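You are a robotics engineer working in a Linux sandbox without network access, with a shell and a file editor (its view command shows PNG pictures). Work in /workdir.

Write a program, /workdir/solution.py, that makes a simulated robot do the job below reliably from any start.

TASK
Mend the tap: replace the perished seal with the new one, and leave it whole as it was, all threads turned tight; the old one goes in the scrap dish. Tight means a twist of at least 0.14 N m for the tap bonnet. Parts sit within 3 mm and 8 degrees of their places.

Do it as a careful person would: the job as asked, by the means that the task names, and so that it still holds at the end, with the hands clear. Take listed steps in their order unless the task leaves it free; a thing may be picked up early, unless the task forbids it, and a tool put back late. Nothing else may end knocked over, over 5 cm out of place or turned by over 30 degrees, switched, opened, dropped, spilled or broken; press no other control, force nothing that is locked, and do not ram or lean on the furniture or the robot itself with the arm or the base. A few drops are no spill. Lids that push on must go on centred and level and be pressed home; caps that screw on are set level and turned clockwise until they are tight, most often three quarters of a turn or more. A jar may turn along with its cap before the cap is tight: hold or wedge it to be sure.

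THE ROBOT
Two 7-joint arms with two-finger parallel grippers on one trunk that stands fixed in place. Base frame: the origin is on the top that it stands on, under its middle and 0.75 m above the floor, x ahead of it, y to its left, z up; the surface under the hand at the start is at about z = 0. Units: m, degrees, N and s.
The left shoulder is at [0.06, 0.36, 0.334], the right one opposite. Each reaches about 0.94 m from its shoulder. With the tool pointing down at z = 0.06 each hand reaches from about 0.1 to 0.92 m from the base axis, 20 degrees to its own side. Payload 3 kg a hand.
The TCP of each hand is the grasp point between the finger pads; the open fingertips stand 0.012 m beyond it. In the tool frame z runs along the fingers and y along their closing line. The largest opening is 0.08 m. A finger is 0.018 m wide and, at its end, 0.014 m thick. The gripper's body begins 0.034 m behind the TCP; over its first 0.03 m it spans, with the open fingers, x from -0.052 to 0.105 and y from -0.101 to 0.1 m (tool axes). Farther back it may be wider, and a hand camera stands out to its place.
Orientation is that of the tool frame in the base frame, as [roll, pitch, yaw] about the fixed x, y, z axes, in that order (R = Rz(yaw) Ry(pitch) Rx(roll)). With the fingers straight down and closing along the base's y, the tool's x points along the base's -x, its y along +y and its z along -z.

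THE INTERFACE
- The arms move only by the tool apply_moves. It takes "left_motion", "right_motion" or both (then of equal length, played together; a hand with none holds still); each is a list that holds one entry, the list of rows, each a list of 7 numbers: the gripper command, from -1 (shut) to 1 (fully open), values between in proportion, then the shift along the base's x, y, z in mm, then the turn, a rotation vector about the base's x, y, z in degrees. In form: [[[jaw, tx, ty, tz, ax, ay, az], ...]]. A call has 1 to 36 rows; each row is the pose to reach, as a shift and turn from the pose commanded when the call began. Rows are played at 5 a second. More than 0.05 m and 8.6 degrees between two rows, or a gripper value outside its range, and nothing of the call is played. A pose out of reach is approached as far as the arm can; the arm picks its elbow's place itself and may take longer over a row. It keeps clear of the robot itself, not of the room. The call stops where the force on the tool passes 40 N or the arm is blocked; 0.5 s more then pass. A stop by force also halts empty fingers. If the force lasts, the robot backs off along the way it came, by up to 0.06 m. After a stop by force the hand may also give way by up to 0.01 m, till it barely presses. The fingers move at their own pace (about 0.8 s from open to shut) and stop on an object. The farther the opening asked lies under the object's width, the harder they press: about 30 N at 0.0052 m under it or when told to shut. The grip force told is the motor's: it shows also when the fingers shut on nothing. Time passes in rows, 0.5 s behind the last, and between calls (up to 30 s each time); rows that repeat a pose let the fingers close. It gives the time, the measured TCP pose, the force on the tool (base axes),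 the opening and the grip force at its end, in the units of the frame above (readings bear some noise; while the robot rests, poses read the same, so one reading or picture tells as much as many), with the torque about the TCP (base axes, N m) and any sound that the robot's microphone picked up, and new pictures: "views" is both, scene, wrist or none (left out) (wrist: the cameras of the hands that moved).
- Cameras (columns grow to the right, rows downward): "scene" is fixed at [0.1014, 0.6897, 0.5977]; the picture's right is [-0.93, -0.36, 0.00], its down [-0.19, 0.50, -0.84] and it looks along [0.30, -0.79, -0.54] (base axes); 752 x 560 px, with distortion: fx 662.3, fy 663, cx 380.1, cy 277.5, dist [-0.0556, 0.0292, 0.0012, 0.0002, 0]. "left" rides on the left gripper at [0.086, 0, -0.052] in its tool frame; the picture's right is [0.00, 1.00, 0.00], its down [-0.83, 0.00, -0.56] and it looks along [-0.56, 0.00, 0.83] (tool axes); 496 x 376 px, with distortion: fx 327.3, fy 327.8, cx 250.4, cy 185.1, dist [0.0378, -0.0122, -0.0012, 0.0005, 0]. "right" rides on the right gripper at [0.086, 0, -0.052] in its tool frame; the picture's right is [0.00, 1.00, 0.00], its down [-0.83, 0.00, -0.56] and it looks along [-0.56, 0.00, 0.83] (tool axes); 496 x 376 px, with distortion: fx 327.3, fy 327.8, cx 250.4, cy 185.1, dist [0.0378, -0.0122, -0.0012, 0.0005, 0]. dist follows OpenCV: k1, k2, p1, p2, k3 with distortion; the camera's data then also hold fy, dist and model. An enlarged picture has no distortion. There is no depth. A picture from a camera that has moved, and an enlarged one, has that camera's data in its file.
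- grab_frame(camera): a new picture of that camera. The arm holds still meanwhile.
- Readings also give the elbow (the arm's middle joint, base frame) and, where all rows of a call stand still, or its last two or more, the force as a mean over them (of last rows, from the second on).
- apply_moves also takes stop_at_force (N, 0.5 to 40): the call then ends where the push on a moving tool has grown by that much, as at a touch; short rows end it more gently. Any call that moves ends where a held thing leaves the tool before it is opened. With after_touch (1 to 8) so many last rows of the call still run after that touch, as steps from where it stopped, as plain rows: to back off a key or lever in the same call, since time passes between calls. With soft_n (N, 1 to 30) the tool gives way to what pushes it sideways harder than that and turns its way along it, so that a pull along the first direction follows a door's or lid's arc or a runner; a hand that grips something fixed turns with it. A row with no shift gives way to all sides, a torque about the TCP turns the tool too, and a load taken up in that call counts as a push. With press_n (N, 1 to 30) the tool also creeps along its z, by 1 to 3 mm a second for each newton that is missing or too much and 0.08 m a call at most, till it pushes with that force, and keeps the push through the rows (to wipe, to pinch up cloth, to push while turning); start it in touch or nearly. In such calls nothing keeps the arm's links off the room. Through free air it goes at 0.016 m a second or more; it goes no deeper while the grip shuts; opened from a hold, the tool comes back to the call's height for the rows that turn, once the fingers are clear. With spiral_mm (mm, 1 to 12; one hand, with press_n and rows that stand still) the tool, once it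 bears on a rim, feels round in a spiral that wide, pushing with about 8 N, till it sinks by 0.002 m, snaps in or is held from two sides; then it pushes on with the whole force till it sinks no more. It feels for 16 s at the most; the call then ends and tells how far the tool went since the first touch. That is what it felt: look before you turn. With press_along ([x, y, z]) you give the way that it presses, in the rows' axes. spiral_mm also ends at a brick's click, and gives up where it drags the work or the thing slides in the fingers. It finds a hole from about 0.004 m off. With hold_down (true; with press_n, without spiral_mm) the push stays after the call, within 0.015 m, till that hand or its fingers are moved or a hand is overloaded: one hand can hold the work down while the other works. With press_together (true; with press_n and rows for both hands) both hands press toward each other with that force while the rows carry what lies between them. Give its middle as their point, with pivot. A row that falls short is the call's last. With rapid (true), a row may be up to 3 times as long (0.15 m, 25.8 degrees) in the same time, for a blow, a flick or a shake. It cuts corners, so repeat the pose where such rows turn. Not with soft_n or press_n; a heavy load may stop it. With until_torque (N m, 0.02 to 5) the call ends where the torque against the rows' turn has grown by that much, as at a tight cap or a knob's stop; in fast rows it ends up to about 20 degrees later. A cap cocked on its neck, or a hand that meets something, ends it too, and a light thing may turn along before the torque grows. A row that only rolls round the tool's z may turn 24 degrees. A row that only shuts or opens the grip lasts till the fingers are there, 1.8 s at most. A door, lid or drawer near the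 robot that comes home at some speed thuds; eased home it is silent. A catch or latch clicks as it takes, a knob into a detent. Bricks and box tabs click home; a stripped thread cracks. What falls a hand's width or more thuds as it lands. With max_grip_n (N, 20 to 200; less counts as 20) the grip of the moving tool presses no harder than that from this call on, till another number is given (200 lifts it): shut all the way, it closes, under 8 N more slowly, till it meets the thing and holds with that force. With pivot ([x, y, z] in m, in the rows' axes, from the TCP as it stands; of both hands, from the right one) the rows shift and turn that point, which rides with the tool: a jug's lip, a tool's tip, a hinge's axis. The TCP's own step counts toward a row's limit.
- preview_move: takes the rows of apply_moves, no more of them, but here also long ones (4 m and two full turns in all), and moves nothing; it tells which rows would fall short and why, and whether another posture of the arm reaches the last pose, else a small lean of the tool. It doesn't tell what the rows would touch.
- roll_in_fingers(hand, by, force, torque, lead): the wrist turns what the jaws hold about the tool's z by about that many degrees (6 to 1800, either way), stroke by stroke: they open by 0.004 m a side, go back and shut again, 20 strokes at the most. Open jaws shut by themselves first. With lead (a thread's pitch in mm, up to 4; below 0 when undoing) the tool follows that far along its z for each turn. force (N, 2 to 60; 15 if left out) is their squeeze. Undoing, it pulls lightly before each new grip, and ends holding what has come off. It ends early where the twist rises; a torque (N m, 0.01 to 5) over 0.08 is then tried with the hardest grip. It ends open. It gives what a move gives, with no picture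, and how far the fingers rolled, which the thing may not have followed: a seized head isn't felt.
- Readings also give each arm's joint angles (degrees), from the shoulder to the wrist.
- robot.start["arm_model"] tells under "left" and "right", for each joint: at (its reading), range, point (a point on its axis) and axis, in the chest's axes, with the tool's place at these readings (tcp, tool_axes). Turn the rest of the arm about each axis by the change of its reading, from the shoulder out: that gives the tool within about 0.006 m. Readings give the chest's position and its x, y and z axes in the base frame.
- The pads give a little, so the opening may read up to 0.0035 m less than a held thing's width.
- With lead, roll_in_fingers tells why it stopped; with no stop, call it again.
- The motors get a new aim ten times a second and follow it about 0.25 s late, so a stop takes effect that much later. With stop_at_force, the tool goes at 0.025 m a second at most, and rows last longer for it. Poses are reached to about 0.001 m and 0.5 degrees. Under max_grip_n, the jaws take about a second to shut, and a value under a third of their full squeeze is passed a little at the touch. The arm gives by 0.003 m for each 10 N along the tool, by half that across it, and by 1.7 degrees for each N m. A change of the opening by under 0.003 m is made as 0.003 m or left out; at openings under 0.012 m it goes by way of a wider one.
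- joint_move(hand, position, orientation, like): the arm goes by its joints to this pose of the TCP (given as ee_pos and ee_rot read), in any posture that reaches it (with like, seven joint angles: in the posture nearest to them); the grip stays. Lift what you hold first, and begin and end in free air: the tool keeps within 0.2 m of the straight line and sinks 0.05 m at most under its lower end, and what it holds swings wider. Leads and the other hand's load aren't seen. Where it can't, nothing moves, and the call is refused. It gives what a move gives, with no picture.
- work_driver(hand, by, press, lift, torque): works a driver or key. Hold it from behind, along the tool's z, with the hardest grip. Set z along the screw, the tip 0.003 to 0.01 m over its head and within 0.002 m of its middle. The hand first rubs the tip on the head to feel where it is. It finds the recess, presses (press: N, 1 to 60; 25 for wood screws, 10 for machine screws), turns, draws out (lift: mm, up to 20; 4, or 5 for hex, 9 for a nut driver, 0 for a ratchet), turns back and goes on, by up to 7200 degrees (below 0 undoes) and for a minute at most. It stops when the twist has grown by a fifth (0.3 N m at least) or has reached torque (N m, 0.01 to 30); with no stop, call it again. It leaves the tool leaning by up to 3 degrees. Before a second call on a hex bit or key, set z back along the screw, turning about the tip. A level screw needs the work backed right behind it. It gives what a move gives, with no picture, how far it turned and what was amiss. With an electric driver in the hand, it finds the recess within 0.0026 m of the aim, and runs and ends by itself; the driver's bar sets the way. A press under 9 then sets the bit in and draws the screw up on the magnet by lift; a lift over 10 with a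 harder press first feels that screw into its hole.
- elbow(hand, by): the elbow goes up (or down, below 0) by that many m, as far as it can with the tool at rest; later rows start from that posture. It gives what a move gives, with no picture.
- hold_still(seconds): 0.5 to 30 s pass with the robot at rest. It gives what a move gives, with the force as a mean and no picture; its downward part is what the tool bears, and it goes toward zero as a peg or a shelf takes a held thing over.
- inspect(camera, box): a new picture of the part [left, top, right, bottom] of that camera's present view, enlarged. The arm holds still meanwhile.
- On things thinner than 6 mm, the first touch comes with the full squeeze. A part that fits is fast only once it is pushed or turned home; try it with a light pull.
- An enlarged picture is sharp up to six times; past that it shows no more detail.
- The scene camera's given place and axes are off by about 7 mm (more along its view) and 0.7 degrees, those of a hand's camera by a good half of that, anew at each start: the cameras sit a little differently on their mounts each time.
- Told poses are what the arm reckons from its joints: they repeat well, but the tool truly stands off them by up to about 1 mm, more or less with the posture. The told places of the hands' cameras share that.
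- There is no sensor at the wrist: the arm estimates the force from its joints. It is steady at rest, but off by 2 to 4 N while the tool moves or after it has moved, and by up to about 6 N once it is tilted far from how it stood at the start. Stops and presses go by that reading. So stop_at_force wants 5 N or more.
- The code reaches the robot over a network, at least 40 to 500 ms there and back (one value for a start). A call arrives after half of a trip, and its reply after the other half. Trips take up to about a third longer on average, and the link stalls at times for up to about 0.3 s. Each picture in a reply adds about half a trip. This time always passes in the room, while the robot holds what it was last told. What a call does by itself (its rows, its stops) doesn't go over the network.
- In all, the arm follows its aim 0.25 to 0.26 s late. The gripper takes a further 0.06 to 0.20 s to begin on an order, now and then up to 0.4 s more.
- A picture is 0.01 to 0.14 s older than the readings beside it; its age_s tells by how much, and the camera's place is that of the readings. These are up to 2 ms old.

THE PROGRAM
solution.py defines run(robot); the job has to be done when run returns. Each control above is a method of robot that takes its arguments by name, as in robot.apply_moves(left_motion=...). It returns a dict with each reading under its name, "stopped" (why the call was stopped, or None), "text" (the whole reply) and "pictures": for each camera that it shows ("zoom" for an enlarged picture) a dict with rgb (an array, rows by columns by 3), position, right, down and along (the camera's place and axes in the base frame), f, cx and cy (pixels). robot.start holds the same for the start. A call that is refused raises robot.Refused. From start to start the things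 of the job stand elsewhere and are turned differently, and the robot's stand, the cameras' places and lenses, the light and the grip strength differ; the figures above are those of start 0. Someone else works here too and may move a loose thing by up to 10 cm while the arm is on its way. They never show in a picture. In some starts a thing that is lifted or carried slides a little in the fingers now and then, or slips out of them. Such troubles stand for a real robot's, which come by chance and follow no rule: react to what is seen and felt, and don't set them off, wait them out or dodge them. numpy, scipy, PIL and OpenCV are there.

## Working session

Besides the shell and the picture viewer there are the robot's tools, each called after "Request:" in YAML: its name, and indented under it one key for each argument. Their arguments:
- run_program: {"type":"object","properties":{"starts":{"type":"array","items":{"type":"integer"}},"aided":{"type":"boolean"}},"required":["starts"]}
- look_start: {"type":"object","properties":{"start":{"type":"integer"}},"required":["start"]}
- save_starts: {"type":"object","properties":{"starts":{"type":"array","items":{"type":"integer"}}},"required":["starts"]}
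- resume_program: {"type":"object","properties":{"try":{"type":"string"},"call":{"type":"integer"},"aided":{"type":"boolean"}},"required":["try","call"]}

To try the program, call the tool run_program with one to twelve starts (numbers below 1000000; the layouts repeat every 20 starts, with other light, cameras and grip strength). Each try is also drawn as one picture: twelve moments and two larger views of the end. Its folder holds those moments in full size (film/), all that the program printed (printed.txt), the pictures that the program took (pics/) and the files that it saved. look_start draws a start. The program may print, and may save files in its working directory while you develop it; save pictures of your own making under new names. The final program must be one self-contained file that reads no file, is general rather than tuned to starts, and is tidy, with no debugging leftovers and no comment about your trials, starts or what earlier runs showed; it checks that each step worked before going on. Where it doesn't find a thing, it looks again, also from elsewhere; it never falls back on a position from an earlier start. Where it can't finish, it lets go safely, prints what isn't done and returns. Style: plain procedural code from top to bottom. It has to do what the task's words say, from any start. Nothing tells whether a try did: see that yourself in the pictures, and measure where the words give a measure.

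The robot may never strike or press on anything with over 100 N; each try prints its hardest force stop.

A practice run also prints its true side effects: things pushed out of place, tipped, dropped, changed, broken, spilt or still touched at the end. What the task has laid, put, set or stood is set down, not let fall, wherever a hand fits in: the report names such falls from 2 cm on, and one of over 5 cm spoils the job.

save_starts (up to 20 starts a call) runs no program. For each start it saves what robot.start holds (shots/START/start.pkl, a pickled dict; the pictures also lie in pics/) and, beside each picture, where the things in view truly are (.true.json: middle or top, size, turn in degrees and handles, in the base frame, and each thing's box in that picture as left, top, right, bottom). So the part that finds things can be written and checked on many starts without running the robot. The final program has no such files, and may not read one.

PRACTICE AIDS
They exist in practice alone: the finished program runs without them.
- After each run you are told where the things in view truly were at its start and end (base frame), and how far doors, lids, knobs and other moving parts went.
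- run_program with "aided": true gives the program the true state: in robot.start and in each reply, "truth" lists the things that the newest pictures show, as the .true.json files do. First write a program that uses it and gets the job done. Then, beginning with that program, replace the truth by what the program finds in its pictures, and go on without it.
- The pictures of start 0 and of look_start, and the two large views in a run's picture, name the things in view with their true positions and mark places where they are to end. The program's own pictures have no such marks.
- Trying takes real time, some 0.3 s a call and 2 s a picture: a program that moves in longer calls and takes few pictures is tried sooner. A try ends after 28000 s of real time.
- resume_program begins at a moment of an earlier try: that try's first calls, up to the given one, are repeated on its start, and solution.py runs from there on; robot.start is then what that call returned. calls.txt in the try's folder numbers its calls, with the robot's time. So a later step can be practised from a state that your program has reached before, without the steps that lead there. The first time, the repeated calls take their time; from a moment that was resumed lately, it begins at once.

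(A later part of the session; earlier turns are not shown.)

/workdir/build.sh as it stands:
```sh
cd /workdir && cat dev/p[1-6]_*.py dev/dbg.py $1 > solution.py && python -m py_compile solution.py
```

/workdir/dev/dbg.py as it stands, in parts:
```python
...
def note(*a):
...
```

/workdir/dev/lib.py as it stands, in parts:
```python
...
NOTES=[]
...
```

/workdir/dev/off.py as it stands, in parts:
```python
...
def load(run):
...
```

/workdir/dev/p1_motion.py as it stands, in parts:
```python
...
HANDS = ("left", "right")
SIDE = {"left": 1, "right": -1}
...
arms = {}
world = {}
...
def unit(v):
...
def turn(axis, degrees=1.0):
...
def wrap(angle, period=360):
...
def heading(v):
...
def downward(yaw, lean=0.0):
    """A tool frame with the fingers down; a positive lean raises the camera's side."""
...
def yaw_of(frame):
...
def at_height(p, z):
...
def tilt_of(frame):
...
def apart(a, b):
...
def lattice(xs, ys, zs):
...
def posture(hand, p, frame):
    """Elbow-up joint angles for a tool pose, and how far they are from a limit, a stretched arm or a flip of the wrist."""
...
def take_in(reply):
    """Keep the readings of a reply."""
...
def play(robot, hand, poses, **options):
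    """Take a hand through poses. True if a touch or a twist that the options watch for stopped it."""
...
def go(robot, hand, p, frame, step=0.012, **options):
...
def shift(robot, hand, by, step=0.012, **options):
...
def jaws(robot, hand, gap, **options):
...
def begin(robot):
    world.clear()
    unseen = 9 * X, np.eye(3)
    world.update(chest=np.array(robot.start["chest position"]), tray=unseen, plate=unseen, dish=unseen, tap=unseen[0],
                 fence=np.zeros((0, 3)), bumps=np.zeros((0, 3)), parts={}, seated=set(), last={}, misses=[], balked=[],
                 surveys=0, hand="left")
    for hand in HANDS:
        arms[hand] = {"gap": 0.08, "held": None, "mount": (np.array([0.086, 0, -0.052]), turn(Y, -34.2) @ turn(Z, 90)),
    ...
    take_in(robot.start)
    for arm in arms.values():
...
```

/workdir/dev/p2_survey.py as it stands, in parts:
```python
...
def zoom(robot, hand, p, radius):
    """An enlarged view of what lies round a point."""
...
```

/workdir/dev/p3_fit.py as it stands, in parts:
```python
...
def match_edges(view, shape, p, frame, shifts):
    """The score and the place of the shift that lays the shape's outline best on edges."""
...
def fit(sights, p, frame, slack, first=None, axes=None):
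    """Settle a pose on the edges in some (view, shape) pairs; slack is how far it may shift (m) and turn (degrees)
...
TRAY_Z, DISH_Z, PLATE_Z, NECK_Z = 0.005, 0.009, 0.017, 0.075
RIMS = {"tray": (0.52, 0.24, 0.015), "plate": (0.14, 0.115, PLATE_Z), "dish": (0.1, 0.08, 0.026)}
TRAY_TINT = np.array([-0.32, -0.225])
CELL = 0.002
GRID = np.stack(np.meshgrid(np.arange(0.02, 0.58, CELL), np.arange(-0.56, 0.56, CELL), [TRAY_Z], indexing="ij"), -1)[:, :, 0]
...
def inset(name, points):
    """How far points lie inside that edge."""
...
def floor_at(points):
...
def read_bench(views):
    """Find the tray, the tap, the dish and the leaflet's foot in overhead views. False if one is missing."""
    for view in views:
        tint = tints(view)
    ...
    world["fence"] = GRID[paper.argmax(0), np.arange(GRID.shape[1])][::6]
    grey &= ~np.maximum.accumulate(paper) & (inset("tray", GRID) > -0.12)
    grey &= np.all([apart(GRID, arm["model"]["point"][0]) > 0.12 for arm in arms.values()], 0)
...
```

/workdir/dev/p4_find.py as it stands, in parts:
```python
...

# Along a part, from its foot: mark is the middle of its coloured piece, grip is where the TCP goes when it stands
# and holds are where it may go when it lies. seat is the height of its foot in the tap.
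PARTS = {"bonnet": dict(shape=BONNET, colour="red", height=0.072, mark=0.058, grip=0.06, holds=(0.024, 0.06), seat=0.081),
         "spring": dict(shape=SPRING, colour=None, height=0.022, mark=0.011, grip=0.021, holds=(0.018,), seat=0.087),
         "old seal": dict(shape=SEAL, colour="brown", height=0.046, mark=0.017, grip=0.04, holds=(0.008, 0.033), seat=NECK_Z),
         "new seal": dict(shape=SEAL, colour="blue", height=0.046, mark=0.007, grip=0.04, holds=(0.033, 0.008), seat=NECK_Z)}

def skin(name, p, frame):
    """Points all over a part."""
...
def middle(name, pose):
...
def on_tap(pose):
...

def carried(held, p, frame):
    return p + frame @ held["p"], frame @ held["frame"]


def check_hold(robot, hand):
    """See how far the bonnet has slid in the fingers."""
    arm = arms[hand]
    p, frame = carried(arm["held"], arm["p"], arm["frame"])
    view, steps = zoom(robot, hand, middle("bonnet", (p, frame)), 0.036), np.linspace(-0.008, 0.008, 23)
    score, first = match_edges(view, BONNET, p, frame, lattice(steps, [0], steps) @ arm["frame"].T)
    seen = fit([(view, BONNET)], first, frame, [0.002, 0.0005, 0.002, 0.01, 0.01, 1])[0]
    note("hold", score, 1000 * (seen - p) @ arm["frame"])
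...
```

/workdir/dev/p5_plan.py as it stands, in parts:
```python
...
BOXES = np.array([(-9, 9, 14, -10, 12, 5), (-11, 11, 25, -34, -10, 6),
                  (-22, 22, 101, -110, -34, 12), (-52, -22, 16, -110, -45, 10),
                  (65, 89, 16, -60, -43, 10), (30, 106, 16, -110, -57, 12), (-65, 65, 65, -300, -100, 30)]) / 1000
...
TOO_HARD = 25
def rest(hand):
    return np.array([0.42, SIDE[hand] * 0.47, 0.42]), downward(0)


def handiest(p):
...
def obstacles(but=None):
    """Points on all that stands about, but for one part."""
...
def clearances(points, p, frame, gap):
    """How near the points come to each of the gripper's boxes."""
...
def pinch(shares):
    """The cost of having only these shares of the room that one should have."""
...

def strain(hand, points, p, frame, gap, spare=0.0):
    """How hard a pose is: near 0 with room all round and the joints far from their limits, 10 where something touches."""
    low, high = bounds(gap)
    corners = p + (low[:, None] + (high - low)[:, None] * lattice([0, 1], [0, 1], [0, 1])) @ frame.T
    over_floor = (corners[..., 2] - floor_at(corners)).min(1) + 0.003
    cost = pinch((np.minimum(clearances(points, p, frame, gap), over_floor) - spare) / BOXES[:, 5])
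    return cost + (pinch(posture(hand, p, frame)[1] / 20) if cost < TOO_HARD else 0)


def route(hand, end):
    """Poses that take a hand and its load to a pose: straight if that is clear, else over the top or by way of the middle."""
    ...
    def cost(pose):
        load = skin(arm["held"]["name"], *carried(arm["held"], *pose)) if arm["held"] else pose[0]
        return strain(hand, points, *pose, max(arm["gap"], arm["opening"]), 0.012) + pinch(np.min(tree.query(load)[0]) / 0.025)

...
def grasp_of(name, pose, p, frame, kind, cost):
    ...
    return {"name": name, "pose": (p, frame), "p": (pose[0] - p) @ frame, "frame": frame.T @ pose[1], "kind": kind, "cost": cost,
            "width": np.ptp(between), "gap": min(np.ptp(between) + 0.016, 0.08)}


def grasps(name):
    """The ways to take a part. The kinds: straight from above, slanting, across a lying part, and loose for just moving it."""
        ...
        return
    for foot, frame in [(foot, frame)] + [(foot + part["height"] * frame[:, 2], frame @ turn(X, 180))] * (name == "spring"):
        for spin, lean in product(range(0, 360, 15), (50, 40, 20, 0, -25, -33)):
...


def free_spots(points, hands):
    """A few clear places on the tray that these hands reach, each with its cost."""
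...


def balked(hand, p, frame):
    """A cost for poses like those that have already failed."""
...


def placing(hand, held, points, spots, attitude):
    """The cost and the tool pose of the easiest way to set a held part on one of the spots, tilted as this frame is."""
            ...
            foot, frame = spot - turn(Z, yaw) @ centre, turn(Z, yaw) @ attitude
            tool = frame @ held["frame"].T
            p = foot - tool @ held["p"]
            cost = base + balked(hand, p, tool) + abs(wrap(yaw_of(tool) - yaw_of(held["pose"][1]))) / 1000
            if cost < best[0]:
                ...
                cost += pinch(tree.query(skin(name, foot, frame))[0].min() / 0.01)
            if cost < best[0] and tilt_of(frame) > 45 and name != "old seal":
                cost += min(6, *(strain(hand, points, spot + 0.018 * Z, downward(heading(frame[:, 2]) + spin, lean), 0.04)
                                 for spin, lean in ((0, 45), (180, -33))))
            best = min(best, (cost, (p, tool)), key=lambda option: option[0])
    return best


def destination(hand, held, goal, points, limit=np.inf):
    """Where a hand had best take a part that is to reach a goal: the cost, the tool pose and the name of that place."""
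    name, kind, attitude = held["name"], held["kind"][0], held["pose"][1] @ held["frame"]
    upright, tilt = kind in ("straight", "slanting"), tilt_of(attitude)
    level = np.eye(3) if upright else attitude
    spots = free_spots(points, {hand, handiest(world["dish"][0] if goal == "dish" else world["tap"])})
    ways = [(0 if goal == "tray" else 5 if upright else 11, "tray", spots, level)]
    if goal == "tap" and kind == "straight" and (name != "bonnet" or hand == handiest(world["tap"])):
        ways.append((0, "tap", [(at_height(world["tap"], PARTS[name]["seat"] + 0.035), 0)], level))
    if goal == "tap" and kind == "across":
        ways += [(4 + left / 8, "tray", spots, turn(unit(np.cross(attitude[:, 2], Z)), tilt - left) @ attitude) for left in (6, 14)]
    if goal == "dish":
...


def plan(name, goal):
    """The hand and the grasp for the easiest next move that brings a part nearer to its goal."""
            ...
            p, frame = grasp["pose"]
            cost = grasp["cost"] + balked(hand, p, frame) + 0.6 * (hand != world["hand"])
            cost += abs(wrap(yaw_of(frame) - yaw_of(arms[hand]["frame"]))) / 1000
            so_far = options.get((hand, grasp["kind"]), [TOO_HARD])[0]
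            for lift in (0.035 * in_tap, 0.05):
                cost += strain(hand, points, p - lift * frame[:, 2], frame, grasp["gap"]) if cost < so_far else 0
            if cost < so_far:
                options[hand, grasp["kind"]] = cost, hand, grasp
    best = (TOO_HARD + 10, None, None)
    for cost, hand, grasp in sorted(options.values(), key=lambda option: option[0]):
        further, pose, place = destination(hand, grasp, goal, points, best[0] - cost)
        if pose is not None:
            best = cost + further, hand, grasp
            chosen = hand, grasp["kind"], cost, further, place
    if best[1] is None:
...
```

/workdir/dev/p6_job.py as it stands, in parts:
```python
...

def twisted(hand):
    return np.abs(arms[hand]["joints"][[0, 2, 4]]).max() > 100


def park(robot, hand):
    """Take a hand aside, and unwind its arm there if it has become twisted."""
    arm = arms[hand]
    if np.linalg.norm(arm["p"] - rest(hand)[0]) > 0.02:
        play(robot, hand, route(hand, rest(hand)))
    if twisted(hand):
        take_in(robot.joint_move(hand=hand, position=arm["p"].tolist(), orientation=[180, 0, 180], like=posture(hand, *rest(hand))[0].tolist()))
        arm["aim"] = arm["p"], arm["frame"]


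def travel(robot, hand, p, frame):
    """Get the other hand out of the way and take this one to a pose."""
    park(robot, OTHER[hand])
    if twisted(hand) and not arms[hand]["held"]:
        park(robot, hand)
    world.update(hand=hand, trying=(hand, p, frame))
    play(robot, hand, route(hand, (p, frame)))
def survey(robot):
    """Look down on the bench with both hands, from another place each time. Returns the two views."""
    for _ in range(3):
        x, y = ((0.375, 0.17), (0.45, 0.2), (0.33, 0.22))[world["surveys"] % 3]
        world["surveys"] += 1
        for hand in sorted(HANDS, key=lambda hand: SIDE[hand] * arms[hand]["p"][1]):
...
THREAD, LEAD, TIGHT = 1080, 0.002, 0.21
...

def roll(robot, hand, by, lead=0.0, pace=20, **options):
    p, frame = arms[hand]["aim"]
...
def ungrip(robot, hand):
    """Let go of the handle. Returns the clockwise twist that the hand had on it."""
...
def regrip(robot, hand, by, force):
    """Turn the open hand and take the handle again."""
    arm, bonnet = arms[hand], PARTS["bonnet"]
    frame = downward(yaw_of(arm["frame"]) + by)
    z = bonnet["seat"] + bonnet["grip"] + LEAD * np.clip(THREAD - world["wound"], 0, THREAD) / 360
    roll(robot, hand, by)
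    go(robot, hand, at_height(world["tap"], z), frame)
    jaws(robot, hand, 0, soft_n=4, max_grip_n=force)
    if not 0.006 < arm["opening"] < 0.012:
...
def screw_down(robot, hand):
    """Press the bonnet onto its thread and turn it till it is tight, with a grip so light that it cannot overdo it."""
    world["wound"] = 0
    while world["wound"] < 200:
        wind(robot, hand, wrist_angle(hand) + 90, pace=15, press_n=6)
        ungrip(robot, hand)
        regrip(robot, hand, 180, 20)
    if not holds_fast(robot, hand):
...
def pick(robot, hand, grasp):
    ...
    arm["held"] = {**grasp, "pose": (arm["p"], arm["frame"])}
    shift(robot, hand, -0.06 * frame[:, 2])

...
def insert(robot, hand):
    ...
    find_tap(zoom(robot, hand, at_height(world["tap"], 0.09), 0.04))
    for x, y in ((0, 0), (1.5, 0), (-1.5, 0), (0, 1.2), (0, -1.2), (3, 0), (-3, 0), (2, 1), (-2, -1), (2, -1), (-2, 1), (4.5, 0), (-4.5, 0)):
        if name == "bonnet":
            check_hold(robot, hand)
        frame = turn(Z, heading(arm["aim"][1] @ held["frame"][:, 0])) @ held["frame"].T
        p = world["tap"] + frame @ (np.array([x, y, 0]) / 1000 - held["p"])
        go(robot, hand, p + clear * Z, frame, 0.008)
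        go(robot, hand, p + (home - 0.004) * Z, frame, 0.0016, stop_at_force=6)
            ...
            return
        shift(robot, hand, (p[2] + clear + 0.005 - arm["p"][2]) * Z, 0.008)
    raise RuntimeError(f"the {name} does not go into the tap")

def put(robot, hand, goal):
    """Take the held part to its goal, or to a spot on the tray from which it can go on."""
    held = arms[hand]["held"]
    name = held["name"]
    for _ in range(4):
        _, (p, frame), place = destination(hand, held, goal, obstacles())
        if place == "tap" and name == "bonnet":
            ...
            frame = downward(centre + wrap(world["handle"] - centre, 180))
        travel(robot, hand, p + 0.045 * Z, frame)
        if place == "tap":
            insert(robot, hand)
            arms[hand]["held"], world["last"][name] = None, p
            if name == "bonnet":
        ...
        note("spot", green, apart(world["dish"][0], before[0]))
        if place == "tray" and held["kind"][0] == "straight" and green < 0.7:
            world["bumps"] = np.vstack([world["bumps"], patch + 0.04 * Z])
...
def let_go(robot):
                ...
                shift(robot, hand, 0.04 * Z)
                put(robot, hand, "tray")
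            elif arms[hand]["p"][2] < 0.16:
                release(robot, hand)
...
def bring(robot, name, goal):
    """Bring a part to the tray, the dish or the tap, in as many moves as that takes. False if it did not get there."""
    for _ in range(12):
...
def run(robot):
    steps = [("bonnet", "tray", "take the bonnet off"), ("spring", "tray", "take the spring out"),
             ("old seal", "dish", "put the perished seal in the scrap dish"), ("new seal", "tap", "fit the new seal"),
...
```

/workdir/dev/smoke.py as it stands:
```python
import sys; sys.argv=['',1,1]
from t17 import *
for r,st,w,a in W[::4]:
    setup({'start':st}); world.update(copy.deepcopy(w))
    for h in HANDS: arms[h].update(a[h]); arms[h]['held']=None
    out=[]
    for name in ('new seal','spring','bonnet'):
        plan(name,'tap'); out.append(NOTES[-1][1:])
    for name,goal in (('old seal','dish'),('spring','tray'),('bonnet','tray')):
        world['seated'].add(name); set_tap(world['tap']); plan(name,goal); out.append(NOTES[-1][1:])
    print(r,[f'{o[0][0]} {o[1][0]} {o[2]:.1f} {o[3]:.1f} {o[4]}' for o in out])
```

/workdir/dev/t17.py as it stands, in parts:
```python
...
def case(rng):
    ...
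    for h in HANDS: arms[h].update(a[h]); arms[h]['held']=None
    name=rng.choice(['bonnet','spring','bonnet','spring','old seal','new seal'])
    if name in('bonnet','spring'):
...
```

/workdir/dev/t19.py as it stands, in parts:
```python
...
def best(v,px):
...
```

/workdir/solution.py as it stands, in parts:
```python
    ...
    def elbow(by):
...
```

```bash
cd /workdir/dev; export OMP_NUM_THREADS=1 OPENBLAS_NUM_THREADS=1; cat > t24.py <<'E'
from t17 import *
def sequence(name,goal):
    steps=[]
    for k in range(6):
        t=time.time()
        try: hand,g=plan(name,goal)
        except RuntimeError: return steps+['NONE']
        o=NOTES[-1][1:]; world['hand']=hand; arms[hand]['frame']=g['pose'][1]
        del world['parts'][name]
        c,(p,f),place=destination(hand,g,goal,obstacles())
        foot,fr=carried(g,p,f)
        if tilt_of(fr)<20: foot,fr=at_height(foot,floor_at(foot)),turn(Z,heading(fr[:,0]))
        world['parts'][name]=foot,fr; TIMES.append(time.time()-t)
        steps.append(f"{hand[0]} {' '.join(map(str,o[1]))} {o[2]:.1f}+{c:.1f}{'^' if tilt_of(fr)<20 else '_'}")
        if place==goal: return steps
    return steps+['LOOP']
TIMES=[]
if __name__=='__main__':
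  res=collections.Counter()
  for i in range(N):
    r,name,loc,way=case(rng); s=sequence(name,'dish' if name=='old seal' else 'tap')
    key=s[-1] if s[-1] in('NONE','LOOP') else len(s); res[f'{name} {key}']+=1
    if key in ('NONE','LOOP') or len(s)>4: print(i,r,name,np.round(1000*loc),round(way),' | '.join(s[:4]))
  print(sorted(res.items()),np.mean(TIMES),max(TIMES))
E
(timeout 550 python t24.py 1 45 > /tmp/a.txt 2>&1 &  timeout 550 python t24.py 2 45 > /tmp/b.txt 2>&1; wait); cat /tmp/a.txt /tmp/b.txt
```

```text
2 017_start5 spring [ 2. 10. 24.] -170 NONE
6 013_start3 bonnet [ 48. 157.  21.] -75 r across 20 0 0.024 1.3+13.0_ | r across 0 180 0.024 0.3+12.8_ | r across 0 180 0.024 0.3+12.8_ | r across 0 180 0.024 0.3+12.8_
14 017_start12 spring [ 1. 21. 24.] 98 NONE
16 017_start13 new seal [-38. -10.  25.] 91 NONE
17 017_start10 bonnet [10. 97. 21.] 7 l loose 0 4.9+12.3_ | l across 0 0 0.06 0.9+12.3_ | l across 0 0 0.06 0.9+12.3_ | l across 0 0 0.06 0.9+12.3_
30 017_start1 new seal [ 11. -16.  25.] 166 NONE
31 017_start8 old seal [ 9. -5. 25.] -144 NONE
37 017_start14 new seal [-23.  34.  25.] -29 r loose 20 6.0+19.4_ | r across 20 180 0.008 1.6+19.5_ | r across 20 180 0.008 1.5+19.5_ | r across 20 180 0.008 1.5+19.5_
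[('bonnet 2', 4), ('bonnet 3', 9), ('bonnet LOOP', 2), ('new seal 3', 3), ('new seal 4', 1), ('new seal LOOP', 1), ('new seal NONE', 2), ('old seal 1', 8), ('old seal NONE', 1), ('spring 2', 6), ('spring 3', 6), ('spring NONE', 2)] 4.535010851346529 18.29101061820984
9 013_start0 spring [96. 24. 12.] -76 NONE
14 017_start5 old seal [21. -5. 25.] 53 NONE
28 017_start15 new seal [10. -5. 25.] -129 NONE
33 017_start1 spring [ -4. -13.  24.] -159 NONE
[('bonnet 2', 3), ('bonnet 3', 11), ('new seal 2', 1), ('new seal 3', 4), ('new seal 4', 2), ('new seal NONE', 1), ('old seal 1', 7), ('old seal NONE', 1), ('spring 2', 3), ('spring 3', 10), ('spring NONE', 2)] 3.793270482466771 12.054653882980347
```

```bash
cd /workdir/dev; mkdir -p v029; cp p[1-6]_*.py v029/; python - <<'E'
import re
def sub(f,a,b):
    s=open(f).read(); assert s.count(a)==1,(f,a,s.count(a)); open(f,'w').write(s.replace(a,b))
# wall
sub('p1_motion.py','surveys=0, hand="left")','wall=9.0, surveys=0, hand="left", trying=("left", *unseen))')
sub('p3_fit.py','''    grey &= ~np.maximum''','''    world["wall"] = world["fence"][np.abs(world["fence"][:, 1] - world["tray"][0][1]) < 0.25, 0].min() + LEAFLET_DEPTH
    grey &= ~np.maximum''')
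sub('p3_fit.py','''TRAY_TINT =''','''LEAFLET_DEPTH = 0.185
TRAY_TINT =''')
sub('p3_fit.py','"""Find the tray, the tap, the dish and the leaflet\'s foot in overhead views. False if one is missing."""','"""Find the tray, the tap, the dish and the leaflet, with the wall behind it, in overhead views. False if one is missing."""')
sub('p5_plan.py','''    over_floor = (corners[..., 2] - floor_at(corners)).min(1) + 0.003
    cost = pinch((np.minimum(clearances(points, p, frame, gap), over_floor) - spare) / BOXES[:, 5])''',
'''    in_room = np.minimum(corners[..., 2] - floor_at(corners) + 0.003, world["wall"] - corners[..., 0]).min(1)
    cost = pinch((np.minimum(clearances(points, p, frame, gap), in_room) - spare) / BOXES[:, 5])''')
sub('p5_plan.py','np.array([0.42, SIDE[hand] * 0.47, 0.42])','np.array([0.4, SIDE[hand] * 0.56, 0.42])')
sub('p6_job.py','(0.45, 0.2), (0.33, 0.22)','(0.38, 0.3), (0.33, 0.22)')
# load may hang lower
sub('p5_plan.py','''        return strain(hand, points, *pose, max(arm["gap"], arm["opening"]), 0.012) + pinch(np.min(tree.query(load)[0]) / 0.025)''',
'''        room = tree.query(np.vstack([load, load - SLIDE * Z * bool(arm["held"])]))[0].min()
        return strain(hand, points, *pose, max(arm["gap"], arm["opening"]), 0.012) + pinch(room / 0.02)''')
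# untwisting
s=open('p6_job.py').read(); a=s.index('def twisted'); b=s.index('def travel')
s=s[:a]+'''def twisted(hand):
    return (np.abs(arms[hand]["joints"][:3]) > (130, 70, 130)).any()


def park(robot, hand):
    """Take a hand aside and raise its elbow. An arm whose shoulder has turned about must be stretched out for that."""
    arm = arms[hand]
    if np.linalg.norm(arm["p"] - rest(hand)[0]) < 0.02:
        return
    play(robot, hand, route(hand, rest(hand)))
    if arm["joints"][1] > 0:
        shift(robot, hand, (0, SIDE[hand] * 0.28, -0.07), 0.04)
        for _ in range(2):
            take_in(robot.elbow(hand=hand, by=0.3))
        go(robot, hand, *rest(hand), 0.04)
    if abs(arm["joints"][2]) > 25:
        take_in(robot.elbow(hand=hand, by=0.3))


'''+s[b:]
open('p6_job.py','w').write(s)
# hold check
s=open('p4_find.py').read(); a=s.index('def check_hold')
s=s[:a]+'''def has_slid(robot, hand):
    """See where the bonnet or a seal hangs in the fingers. True if it has slid by much."""
    arm, held = arms[hand], arms[hand]["held"]
    if held["name"] == "spring" or held["kind"][0] != "straight":
        return False
    shape, (p, frame) = PARTS[held["name"]]["shape"], carried(held, arm["p"], arm["frame"])
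    view = zoom(robot, hand, (arm["p"] + p) / 2 - 0.005 * Z, 0.04)
    sideways = np.linspace(-0.007, 0.007, 21) if held["name"] == "bonnet" else [0]
    score, first = match_edges(view, shape, p, frame, lattice(sideways, [0], np.arange(-0.007, SLIDE + 0.003, 0.0007)) @ arm["frame"].T)
    seen = fit([(view, shape)], first, frame, [0.002 if held["name"] == "bonnet" else 1e-5, 0.0005, 0.002, 0.01, 0.01, 1])[0]
    note("hold", score, 1000 * (seen - p) @ arm["frame"])
    slid = score > 0.33 and np.linalg.norm(seen - p) > 0.003
    if slid or (score > 0.33 and held["name"] == "bonnet"):
        held["p"] = (seen - arm["p"]) @ arm["frame"]
    return slid
'''
s=s.replace('''# Along a part, from its foot''','''# How far a part may slide down in the fingers and still be held.
SLIDE = 0.022

# Along a part, from its foot''').replace('mark=0.017, grip=0.04,','mark=0.017, grip=0.033,').replace('mark=0.007, grip=0.04,','mark=0.007, grip=0.033,')
open('p4_find.py','w').write(s)
sub('p6_job.py','''    for x, y in ((0, 0), (1.5, 0), (-1.5, 0), (0, 1.2), (0, -1.2), (3, 0), (-3, 0), (2, 1), (-2, -1), (2, -1), (-2, 1), (4.5, 0), (-4.5, 0)):
        if name == "bonnet":
            check_hold(robot, hand)
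        frame = turn(Z, heading(arm["aim"][1] @ held["frame"][:, 0])) @ held["frame"].T
        p = world["tap"] + frame @ (np.array([x, y, 0]) / 1000 - held["p"])
''','''    offsets = [(0, 0), (1.5, 0), (-1.5, 0), (0, 1.2), (0, -1.2), (3, 0), (-3, 0), (2, 1), (-2, -1), (2, -1), (-2, 1)]
    while offsets:
        x, y = offsets.pop(0)
        frame = turn(Z, heading(arm["aim"][1] @ held["frame"][:, 0])) @ held["frame"].T
        p = world["tap"] + frame @ (np.array([x, y, 0]) / 1000 - held["p"])
''')
sub('p6_job.py','''        shift(robot, hand, (p[2] + clear + 0.005 - arm["p"][2]) * Z, 0.008)
''','''        shift(robot, hand, (p[2] + clear + SLIDE - arm["p"][2]) * Z, 0.008)
        if has_slid(robot, hand) and not slid:
            slid, offsets = True, [(0, 0), *offsets]
''')
sub('p6_job.py','''    while offsets:''','''    slid = False
    while offsets:''')
sub('p6_job.py','''    for _ in range(4):
        _, (p, frame), place''','''    for _ in range(5):
        _, (p, frame), place''')
sub('p6_job.py','''        travel(robot, hand, p + 0.045 * Z, frame)
''','''        travel(robot, hand, p + 0.045 * Z, frame)
        if has_slid(robot, hand):
            continue
''')
sub('p6_job.py','''    world["wound"] = 0
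    while world["wound"] < 200:''','''    world["wound"] = 0
    if arms[hand]["p"][2] > handle_height() + 0.005:
        ungrip(robot, hand)
        regrip(robot, hand, 0, 20)
    while world["wound"] < 200:''')
sub('p6_job.py','''    arm, bonnet = arms[hand], PARTS["bonnet"]
    frame = downward(yaw_of(arm["frame"]) + by)
    z = bonnet["seat"] + bonnet["grip"] + LEAD * np.clip(THREAD - world["wound"], 0, THREAD) / 360
    roll(robot, hand, by)
    go(robot, hand, at_height(world["tap"], z), frame)
''','''    arm = arms[hand]
    frame = downward(yaw_of(arm["frame"]) + by)
    roll(robot, hand, by)
    go(robot, hand, at_height(world["tap"], handle_height()), frame)
''')
sub('p6_job.py','''def roll(''','''def handle_height():
    return PARTS["bonnet"]["seat"] + PARTS["bonnet"]["grip"] + LEAD * np.clip(THREAD - world["wound"], 0, THREAD) / 360


def roll(''')
sub('p6_job.py','shift(robot, hand, -0.06 * frame[:, 2])','shift(robot, hand, -(0.06 + 0.02 * in_tap) * frame[:, 2])')
sub('p6_job.py','''    for _ in range(3):
        try:
            if arms[hand]["held"]:''','''    for attempt in range(4):
        try:
            if arms[hand]["held"]:''')
sub('p6_job.py','''elif arms[hand]["p"][2] < 0.16:''','''elif arms[hand]["gap"] == 0 or (arms[hand]["p"][2] < 0.16 and not attempt):''')
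# planning of lying parts
s=open('p5_plan.py').read(); a=s.index('def free_spots'); b=s.index('def balked')
s=s[:a]+'''def free_spots(points, hands, room):
    """A few places on or next to the tray that these hands reach, with this much room round them, each with its cost."""
    cells = GRID[::6, ::6].reshape(-1, 3)
    cells = np.column_stack([cells[:, :2], floor_at(cells)])
    inside = inset("tray", cells)
    cells = cells[(cells[:, 2] <= TRAY_Z) & (np.abs(inside) > 0.03) & (inside > -0.12) & (np.abs(cells[:, 1]) < 0.42)
                  & (cells[:, 0] < np.interp(cells[:, 1], *world["fence"].T[1::-1]))]
    low, tall = (cKDTree(points[points[:, 2] > z, :2]).query(cells[:, :2])[0] for z in (0, 0.035))
    reach = np.array([apart(cells, arms[hand]["model"]["point"][0]) for hand in hands])
    shares = np.array([low / 0.045, tall / room, (reach.min(0) - 0.26) / 0.1, (0.86 - reach.max(0)) / 0.14])
    costs = 4 * np.maximum(1 - shares, 0).sum(0) + 3 * apart(cells, world["tap"]) + 1.0 * (cells[:, 2] == 0)
    spots = []
    for _ in range(7):
        spots.append((cells[costs.argmin()], costs.min()))
        costs = costs + 10 * (apart(cells, spots[-1][0]) < 0.4 * room)
    return spots


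'''+s[b:]
a=s.index('            if cost < best[0] and tilt_of(frame) > 45'); b=s.index('            best = min(best, (cost, (p, tool))')
s=s[:a]+'''            if cost < best[0] and tilt_of(frame) > 45:
                cost += min((later + 2 * strain(who, points, *carrier(grasp, foot, frame), grasp["gap"])
                             for later, who, grasp in held["raisings"]), default=0)
'''+s[b:]
s=s.replace('''            tool = frame @ held["frame"].T
            p = foot - tool @ held["p"]
''','''            p, tool = carrier(held, foot, frame)
''')
s=s.replace('frame @ turn(X, 180))]','frame @ turn(Y, 180))]')
s=s.replace('''"gap": min(np.ptp(between) + 0.016, 0.08)}''','''"gap": min(np.ptp(between) + 0.016, 0.08), "raisings": []}''')
a=s.index('def destination'); b=s.index('    if goal == "tap" and kind == "straight"')
s=s[:a]+'''def destination(hand, held, goal, points, limit=np.inf):
    """Where a hand had best take a part that is to reach a goal: the cost, the tool pose and the name of that place."""
    name, kind, attitude = held["name"], held["kind"][0], held["pose"][1] @ held["frame"]
    upright, tilt = kind in ("straight", "slanting"), tilt_of(attitude)
    level = np.eye(3) if upright else attitude
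    if upright:
        spots = free_spots(points, {hand, handiest(world["dish"][0] if goal == "dish" else world["tap"])}, 0.12)
    else:
        spots = free_spots(points, {hand}, 0.18)
    ways = [] if goal == "on its foot" else [(0 if goal == "tray" else 5, "tray", spots, level)]
'''+s[b:]
s=s.replace('''    if goal == "tap" and kind == "across":''','''    if goal in ("tap", "on its foot") and kind == "across":''')
a=s.index('def plan(');
s=s[:a]+'''def raisings(name, points):
    """The grasps with which a lying part can be stood up, wherever it lies: the cost of standing it up, the hand and the grasp."""
    kinds = [("across", lean, spin, PARTS[name]["holds"][0]) for lean, spin in ((50, 0), (-33, 180))]
    fitting = {grasp["kind"]: grasp for grasp in grasps(name) if grasp["kind"] in kinds}
    return [(grasp["cost"] + destination(hand, grasp, "on its foot", points, TOO_HARD)[0], hand, grasp)
            for grasp in fitting.values() for hand in HANDS]


'''+s[a:]
s=s.replace('''    best = (TOO_HARD + 10, None, None)
    for cost, hand, grasp in sorted(options.values(), key=lambda option: option[0]):
        further, pose, place = destination''','''    best, later = (2 * TOO_HARD, None, None), raisings(name, points) if goal != "dish" else []
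    for cost, hand, grasp in sorted(options.values(), key=lambda option: option[0]):
        grasp = {**grasp, "raisings": later}
        further, pose, _ = destination''').replace('chosen = hand, grasp["kind"], cost, further, place','chosen = hand, grasp["kind"], cost, further, _')
open('p5_plan.py','w').write(s)
sub('p4_find.py','''def has_slid''','''def carrier(held, foot, frame):
    """The tool pose that holds a part in this pose."""
    tool = frame @ held["frame"].T
    return foot - tool @ held["p"], tool


def has_slid''')
sub('p4_find.py','''def carried(held, p, frame):
''','''def carried(held, p, frame):
    """The pose of a held part when the tool is at this pose."""
''')
E
export OMP_NUM_THREADS=1 OPENBLAS_NUM_THREADS=1
sed -i "s/    name=rng.choice/    world['wall']=world['fence'][np.abs(world['fence'][:,1]-world['tray'][0][1])<.25,0].min()+.185\n    name=rng.choice/" t17.py
python smoke.py; python - <<'E'
import pickle, numpy as np
print([(r[9:],round(w['fence'][np.abs(w['fence'][:,1]-w['tray'][0][1])<.25,0].min()+.185,3)) for r,st,w,a in pickle.load(open('/tmp/worlds.pkl','rb'))])
E
(timeout 560 python -u t24.py 1 45 > /tmp/a.txt 2>&1 &  timeout 560 python -u t24.py 2 45 > /tmp/b.txt 2>&1; wait); cat /tmp/a.txt /tmp/b.txt
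```

```text
017_start1 ['l straight 0.8 0.3 tap', 'r straight 0.4 0.1 tap', 'r straight 0.1 0.1 tap', 'r straight 0.2 0.2 dish', 'r straight 0.2 1.0 tray', 'r straight 0.2 0.5 tray']
017_start8 ['l straight 1.0 0.2 tap', 'r straight 0.2 0.2 tap', 'l straight 0.7 0.2 tap', 'r straight 0.2 0.1 dish', 'r straight 0.3 0.6 tray', 'l straight 0.8 0.7 tray']
017_start12 ['r straight 0.4 0.1 tap', 'r straight 0.4 0.1 tap', 'r straight 0.0 0.1 tap', 'r straight 0.1 0.2 dish', 'r straight 0.2 0.8 tray', 'r straight 0.2 0.5 tray']
013_start0 ['l straight 0.8 0.2 tap', 'l straight 0.9 0.2 tap', 'l straight 1.0 0.2 tap', 'r straight 0.2 0.1 dish', 'r straight 0.3 1.7 tray', 'l straight 0.8 0.8 tray']
[('1', np.float64(0.653)), ('5', np.float64(0.661)), ('6', np.float64(0.707)), ('7', np.float64(0.641)), ('8', np.float64(0.679)), ('9', np.float64(0.699)), ('10', np.float64(0.701)), ('11', np.float64(0.629)), ('12', np.float64(0.651)), ('13', np.float64(0.591)), ('14', np.float64(0.673)), ('15', np.float64(0.663)), ('0', np.float64(0.685)), ('2', np.float64(0.609)), ('3', np.float64(0.609)), ('4', np.float64(0.699))]
2 017_start5 spring [ 2. 10. 24.] -170 NONE
14 017_start12 spring [ 1. 21. 24.] 98 NONE
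9 013_start0 spring [96. 24. 12.] -76 NONE
14 017_start5 old seal [21. -5. 25.] 53 NONE
```

```bash
cd /workdir/dev; python - <<'E'
def sub(f,a,b):
    s=open(f).read(); assert s.count(a)==1,(f,a,s.count(a)); open(f,'w').write(s.replace(a,b))
sub('p3_fit.py','LEAFLET_DEPTH = 0.185','LEAFLET_DEPTH = 0.215')
sub('t17.py','+.185','+.215')
s=open('p5_plan.py').read(); a=s.index('def placing'); b=s.index('def plan(')
s=s[:a]+'''def berths(name, spots, attitude):
    """The poses in which a part, tilted as this frame is, rests on these spots, each with the spot's cost."""
    centre = at_height(middle(name, (0, attitude)), skin(name, 0, attitude)[:, 2].min())
    return [(cost, spot - turn(Z, yaw) @ centre, turn(Z, yaw) @ attitude) for spot, cost in spots for yaw in range(0, 360, 15)]


def placing(hand, held, points, choices, limit):
    """The cost and the tool pose of the easiest way to set a held part in one of these berths."""
    name, tree, best = held["name"], cKDTree(points), (limit, None)
    for cost, foot, frame in sorted(choices, key=lambda berth: berth[0]):
        if cost >= best[0]:
            break
        p, tool = carrier(held, foot, frame)
        cost += balked(hand, p, tool) + abs(wrap(yaw_of(tool) - yaw_of(held["pose"][1]))) / 1000
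        cost += strain(hand, points, p, tool, held["gap"], limit=best[0] - cost)
        if cost < best[0]:
            cost += pinch(posture(hand, p - 0.05 * tool[:, 2], tool)[1] / 15)
        if cost < best[0] and not on_tap((foot, frame)):
            cost += pinch(tree.query(skin(name, foot, frame))[0].min() / 0.01)
        best = min(best, (cost, (p, tool)), key=lambda option: option[0])
    return best


def standing(hand, held, points):
    """The berths in which a lying part, held across, is so nearly upright that it settles on its foot."""
    attitude, spots = held["pose"][1] @ held["frame"], free_spots(points, {hand}, 0.18)
    frames = {left: turn(unit(np.cross(attitude[:, 2], Z)), tilt_of(attitude) - left) @ attitude for left in (6, 14)}
    return [(cost + left / 8, *pose) for left, frame in frames.items() if tilt_of(-frame @ held["frame"].T) < 60
            for cost, *pose in berths(held["name"], spots, frame)]


def beds(name, goal, points):
    """The berths in which a lying part may be laid, with the cost of standing it up from there if its goal needs that."""
    kinds = [("across", lean, spin, PARTS[name]["holds"][0]) for lean, spin in ((50, 0), (-33, 180)) if goal == "tap"]
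    raising = {grasp["kind"]: grasp for grasp in grasps(name) if grasp["kind"] in kinds}
    ways = [(placing(hand, grasp, points, standing(hand, grasp, points), TOO_HARD)[0], hand, grasp)
            for grasp in raising.values() for hand in HANDS]
    return [(cost + min((later + 2 * strain(hand, points, *carrier(grasp, *pose), grasp["gap"], limit=8)
                         for later, hand, grasp in ways), default=0), *pose)
            for cost, *pose in berths(name, free_spots(points, HANDS, 0.18), world["parts"][name][1])]


def destination(hand, held, goal, points, limit=np.inf):
    """Where a hand had best take a part that is to reach a goal: the cost, the tool pose and the name of that place."""
    name, kind = held["name"], held["kind"][0]
    upright = kind in ("straight", "slanting")
    attitude = np.eye(3) if upright else held["pose"][1] @ held["frame"]
    ways = []
    if goal == "tap" and kind == "straight" and (name != "bonnet" or hand == handiest(world["tap"])):
        ways.append((0, "tap", berths(name, [(at_height(world["tap"], PARTS[name]["seat"] + 0.035), 0)], attitude)))
    if goal == "tap" and kind == "across":
        ways.append((4, "aside", standing(hand, held, points)))
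    if goal == "dish":
        p, frame = world["dish"]
        ways.append((0, "dish", berths(name, [(at_height(p + y * frame[:, 1], DISH_Z), 30 * abs(y)) for y in (0, -0.022, 0.022)], attitude)))
    if upright:
        hands = {hand, handiest(world["dish"][0] if goal == "dish" else world["tap"])}
        ways.append((5 * (goal != "aside"), "aside", berths(name, free_spots(points, hands, 0.12), attitude)))
    else:
        ways.append((8 * (goal != "aside"), "aside", held["beds"]))
    best = (limit, None, None)
    for extra, place, choices in ways:
        cost, pose = placing(hand, held, points, choices, best[0] - extra)
        best = best if pose is None else (cost + extra, pose, place)
    return best


'''+s[b:]
s=s.replace(', "raisings": []}','}')
s=s.replace('''    best, later = (2 * TOO_HARD, None, None), raisings(name, points) if goal != "dish" else []
''','''    best, lying = (2 * TOO_HARD, None, None), tilt_of(world["parts"][name][1]) >= 45
    choices = beds(name, goal, points) if options and lying else []
''').replace('''        grasp = {**grasp, "raisings": later}
''','''        grasp["beds"] = choices
''')
s=s.replace('def strain(hand, points, p, frame, gap, spare=0.0):','def strain(hand, points, p, frame, gap, spare=0.0, limit=TOO_HARD):').replace('[1] / 20) if cost < TOO_HARD else 0)','[1] / 20) if cost < limit else 0)')
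s=s.replace('''frame, grasp["gap"]) if cost < so_far else 0''','''frame, grasp["gap"], limit=so_far - cost) if cost < so_far else 0''')
s=s.replace('''10 where something touches."""''','''10 where something touches.
    Past the limit, the joints are not looked into."""''')
open('p5_plan.py','w').write(s)
s=open('p6_job.py').read()
s=s.replace('put(robot, hand, "tray")','put(robot, hand, "aside")').replace('("bonnet", "tray",','("bonnet", "aside",').replace('("spring", "tray",','("spring", "aside",')
s=s.replace('if place == "tray" and held["kind"][0] == "straight" and green < 0.7:','if floor_at(patch[0]) == TRAY_Z and held["kind"][0] == "straight" and green < 0.7:')
s=s.replace('or to a spot on the tray from which it can go on','or to a free spot from which it can go on').replace('Bring a part to the tray, the dish or the tap','Bring a part aside, to the dish or to the tap')
open('p6_job.py','w').write(s)
E
sed -i 's/"tray")/"aside")/g' fault.py fault2.py; sed -i "s/'tray')/'aside')/g" smoke.py
export OMP_NUM_THREADS=1 OPENBLAS_NUM_THREADS=1
python smoke.py
(timeout 560 python -u t24.py 1 45 > /tmp/a.txt 2>&1 &  timeout 560 python -u t24.py 2 45 > /tmp/b.txt 2>&1; wait); cat /tmp/a.txt /tmp/b.txt
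```

```text
017_start1 ['l straight 0.8 0.3 tap', 'r straight 0.4 0.1 tap', 'r straight 0.1 0.1 tap', 'r straight 0.2 0.2 dish', 'r straight 0.2 1.0 aside', 'r straight 0.2 0.5 aside']
017_start8 ['l straight 1.0 0.2 tap', 'r straight 0.2 0.2 tap', 'l straight 0.7 0.2 tap', 'r straight 0.2 0.1 dish', 'r straight 0.3 0.6 aside', 'l straight 0.8 0.7 aside']
017_start12 ['r straight 0.4 0.1 tap', 'r straight 0.4 0.1 tap', 'r straight 0.0 0.1 tap', 'r straight 0.1 0.2 dish', 'r straight 0.2 0.8 aside', 'r straight 0.2 0.5 aside']
013_start0 ['l straight 0.8 0.2 tap', 'l straight 0.9 0.2 tap', 'l straight 1.0 0.2 tap', 'r straight 0.2 0.1 dish', 'r straight 0.3 1.7 aside', 'l straight 0.8 0.8 aside']
2 017_start5 spring [ 2. 10. 24.] -170 NONE
14 017_start12 spring [ 1. 21. 24.] 98 NONE
16 017_start13 new seal [-38. -10.  25.] 91 NONE
30 017_start1 new seal [ 11. -16.  25.] 166 NONE
31 017_start8 old seal [ 9. -5. 25.] -144 NONE
[('bonnet 2', 4), ('bonnet 3', 9), ('bonnet 4', 2), ('new seal 3', 4), ('new seal 4', 1), ('new seal NONE', 2), ('old seal 1', 8), ('old seal NONE', 1), ('spring 2', 6), ('spring 3', 6), ('spring NONE', 2)] 2.382181831241883 4.915486812591553
9 013_start0 spring [96. 24. 12.] -76 NONE
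12 017_start12 bonnet [ 45. 127.  21.] -83 r across 20 180 0.024 1.1+14.8_ | l across 0 180 0.024 0.8+14.4_ | l across 0 180 0.024 0.2+14.4_ | l across 0 180 0.024 0.2+14.4_
14 017_start5 old seal [21. -5. 25.] 53 NONE
28 017_start15 new seal [10. -5. 25.] -129 NONE
33 017_start1 spring [ -4. -13.  24.] -159 NONE
[('bonnet 2', 3), ('bonnet 3', 7), ('bonnet 4', 3), ('bonnet LOOP', 1), ('new seal 2', 1), ('new seal 3', 5), ('new seal 4', 1), ('new seal NONE', 1), ('old seal 1', 7), ('old seal NONE', 1), ('spring 2', 3), ('spring 3', 10), ('spring NONE', 2)] 2.357088176482314 5.0600221157073975
```

```bash
cd /workdir/dev; export OMP_NUM_THREADS=1 OPENBLAS_NUM_THREADS=1; cat > t25.py <<'E'
from t24 import *
for i in range(N+1): r,name,loc,way=case(rng)
print(sequence(name,'tap'))
points=obstacles(name); print(world['parts'][name][0], heading(world['parts'][name][1][:,2]))
for g in grasps(name):
    if g['kind'][0]=='across' and g['kind'][1:3] in ((50,0),(40,0),(-33,180),(-25,180)):
        for h in HANDS:
            p,f=g['pose']; c,pose=placing(h,g,points,standing(h,g,points),25)
            print(g['kind'],h,'own %.1f'%g['cost'],'strain %.1f %.1f'%(strain(h,points,p,f,g['gap']),strain(h,points,p-.05*f[:,2],f,g['gap'])),'stand %.1f'%c,pose and pose[0])
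E
python t25.py 2 12
```

```text
['r across 20 180 0.024 1.1+14.8_', 'l across 0 180 0.024 0.8+14.4_', 'l across 0 180 0.024 0.2+14.4_', 'l across 0 180 0.024 0.2+14.4_', 'l across 0 180 0.024 0.2+14.4_', 'l across 0 180 0.024 0.2+14.4_', 'LOOP']
[ 0.3542 -0.0947  0.0268] -164.71760254039955
('across', 50, 0, 0.024) left own 0.5 strain 1.0 11.5 stand 2.9 [ 0.3095 -0.1185  0.0327]
('across', 50, 0, 0.024) right own 0.5 strain 446.5 350.1 stand 4.6 [0.3468 0.3033 0.0327]
('across', 50, 0, 0.06) left own 1.2 strain 4.3 25.5 stand 1.7 [ 0.3091 -0.1179  0.0662]
('across', 50, 0, 0.06) right own 1.2 strain 381.6 25.5 stand 2.1 [ 0.3216 -0.1024  0.0662]
('across', 40, 0, 0.024) left own 0.4 strain 0.6 11.5 stand 21.9 [ 0.3095 -0.1185  0.0327]
('across', 40, 0, 0.024) right own 0.4 strain 481.5 362.8 stand 24.7 [ 0.2501 -0.13    0.0327]
('across', 40, 0, 0.06) left own 1.1 strain 2.3 19.1 stand 1.9 [ 0.3093 -0.1182  0.0662]
('across', 40, 0, 0.06) right own 1.1 strain 428.3 316.7 stand 2.6 [ 0.3213 -0.1062  0.0662]
('across', -25, 180, 0.024) left own 0.3 strain 31.1 20.9 stand 25.0 None
('across', -25, 180, 0.024) right own 0.3 strain 517.5 210.6 stand 25.0 None
('across', -25, 180, 0.06) left own 1.0 strain 40.4 27.8 stand 25.0 None
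('across', -25, 180, 0.06) right own 1.0 strain 448.7 213.8 stand 25.0 None
('across', -33, 180, 0.024) left own 0.3 strain 46.2 57.0 stand 2.9 [ 0.308  -0.1189  0.0327]
('across', -33, 180, 0.024) right own 0.3 strain 492.2 317.1 stand 4.9 [ 0.3179 -0.102   0.0327]
('across', -33, 180, 0.06) left own 1.0 strain 27.1 64.2 stand 2.6 [ 0.308  -0.1153  0.068 ]
('across', -33, 180, 0.06) right own 1.0 strain 27.1 297.3 stand 3.1 [ 0.3195 -0.1035  0.068 ]
```

```bash
cd /workdir/dev; python - <<'E'
def sub(f,a,b):
    s=open(f).read(); assert s.count(a)==1,(f,a,s.count(a)); open(f,'w').write(s.replace(a,b))
f='p5_plan.py'
s=open(f).read(); a=s.index('def balked'); b=s.index('def berths')
s=s[:b]+'''def access(hand, points, p, frame, gap, limit):
    """How hard it is to come to a pose along the fingers, or to leave it that way."""
    cost = balked(hand, p, frame)
    for back in (0, 0.05):
        cost += strain(hand, points, p - back * frame[:, 2], frame, gap, limit=limit - cost) if cost < limit else 0
    return cost


'''+s[b:]
open(f,'w').write(s)
sub(f,'''        cost += balked(hand, p, tool) + abs(wrap(yaw_of(tool) - yaw_of(held["pose"][1]))) / 1000
        cost += strain(hand, points, p, tool, held["gap"], limit=best[0] - cost)
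        if cost < best[0]:
            cost += pinch(posture(hand, p - 0.05 * tool[:, 2], tool)[1] / 15)
''','''        cost += abs(wrap(yaw_of(tool) - yaw_of(held["pose"][1]))) / 1000
        cost += access(hand, points, p, tool, held["gap"], best[0] - cost)
''')
sub(f,'''    ways = [(placing(hand,''','''    ways = [(grasp["cost"] + placing(hand,''')
sub(f,'''    return [(cost + min((later + 2 * strain(hand, points, *carrier(grasp, *pose), grasp["gap"], limit=8)
                         for later, hand, grasp in ways), default=0), *pose)''','''    return [(cost + min((later + access(hand, points, *carrier(grasp, *pose), grasp["gap"], 15) for later, hand, grasp in ways), default=0), *pose)''')
sub(f,'''            cost = grasp["cost"] + balked(hand, p, frame) + 0.6 * (hand != world["hand"])
            cost += abs(wrap(yaw_of(frame) - yaw_of(arms[hand]["frame"]))) / 1000
''','''            cost = grasp["cost"] + 0.6 * (hand != world["hand"]) + abs(wrap(yaw_of(frame) - yaw_of(arms[hand]["frame"]))) / 1000
''')
sub(f,'''            for lift in (0.035 * in_tap, 0.05):
                cost += strain(hand, points, p - lift * frame[:, 2], frame, grasp["gap"], limit=so_far - cost) if cost < so_far else 0
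''','''            cost += in_tap * balked(hand, p, frame) + access(hand, points, p + 0.035 * in_tap * Z, frame, grasp["gap"], so_far - cost)
''')
E
export OMP_NUM_THREADS=1 OPENBLAS_NUM_THREADS=1
python smoke.py
(timeout 560 python -u t24.py 3 60 > /tmp/a.txt 2>&1 &  timeout 560 python -u t24.py 2 60 > /tmp/b.txt 2>&1; wait); cat /tmp/a.txt /tmp/b.txt
cat > fault3.py <<'E'

# ======== development only: take things 20 mm higher than the program thinks, as after a slide
_run_f, _shift = _run, shift
def _run(spy):
    global shift
    def shift(robot, hand, by, *a, **k):
        arm = arms[hand]; held = arm["held"]
        import inspect as _in
        if held and _in.stack(0)[1].function == "pick" and held["name"] != "spring" and held["kind"][0] == "straight":
            arm["held"] = None
            jaws(robot, hand, 0.03); _shift(robot, hand, 0.02 * Z); jaws(robot, hand, 0)
            arm["held"] = held; by = by - 0.02 * Z
            print("FAULT", held["name"])
        return _shift(robot, hand, by, *a, **k)
    _run_f(spy)
E
cd ..; sh build.sh dev/fault3.py
```

```text
017_start1 ['l straight 0.8 0.3 tap', 'r straight 0.4 0.2 tap', 'r straight 0.1 0.2 tap', 'r straight 0.2 0.3 dish', 'r straight 0.2 1.1 aside', 'r straight 0.2 0.5 aside']
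017_start8 ['l straight 1.0 0.2 tap', 'r straight 0.2 0.2 tap', 'l straight 0.7 0.2 tap', 'r straight 0.2 0.2 dish', 'r straight 0.3 0.7 aside', 'l straight 0.8 0.7 aside']
017_start12 ['r straight 0.4 0.1 tap', 'r straight 0.4 0.1 tap', 'r straight 0.0 0.1 tap', 'r straight 0.1 0.3 dish', 'r straight 0.2 0.9 aside', 'r straight 0.2 0.5 aside']
013_start0 ['l straight 0.8 0.2 tap', 'l straight 0.9 0.2 tap', 'l straight 1.0 0.2 tap', 'r straight 0.2 0.1 dish', 'l straight 0.9 1.2 aside', 'l straight 0.8 0.8 aside']
35 017_start5 new seal [ 6.  6. 25.] 149 NONE
[('bonnet 2', 4), ('bonnet 3', 12), ('new seal 2', 3), ('new seal 3', 6), ('new seal NONE', 1), ('old seal 1', 14), ('old seal 2', 1), ('spring 2', 11), ('spring 3', 8)] 2.5957435534550592 5.728754043579102
9 013_start0 spring [96. 24. 12.] -76 NONE
14 017_start5 old seal [21. -5. 25.] 53 NONE
28 017_start15 new seal [10. -5. 25.] -129 NONE
33 017_start1 spring [ -4. -13.  24.] -159 NONE
54 017_start1 spring [27. -6. 24.] 89 NONE
56 017_start1 spring [-2. 23. 24.] -177 NONE
[('bonnet 2', 4), ('bonnet 3', 10), ('bonnet 4', 4), ('new seal 2', 2), ('new seal 3', 7), ('new seal 4', 1), ('new seal NONE', 1), ('old seal 1', 10), ('old seal 2', 1), ('old seal NONE', 1), ('spring 2', 4), ('spring 3', 11), ('spring NONE', 4)] 2.577111558002584 5.658072233200073
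```

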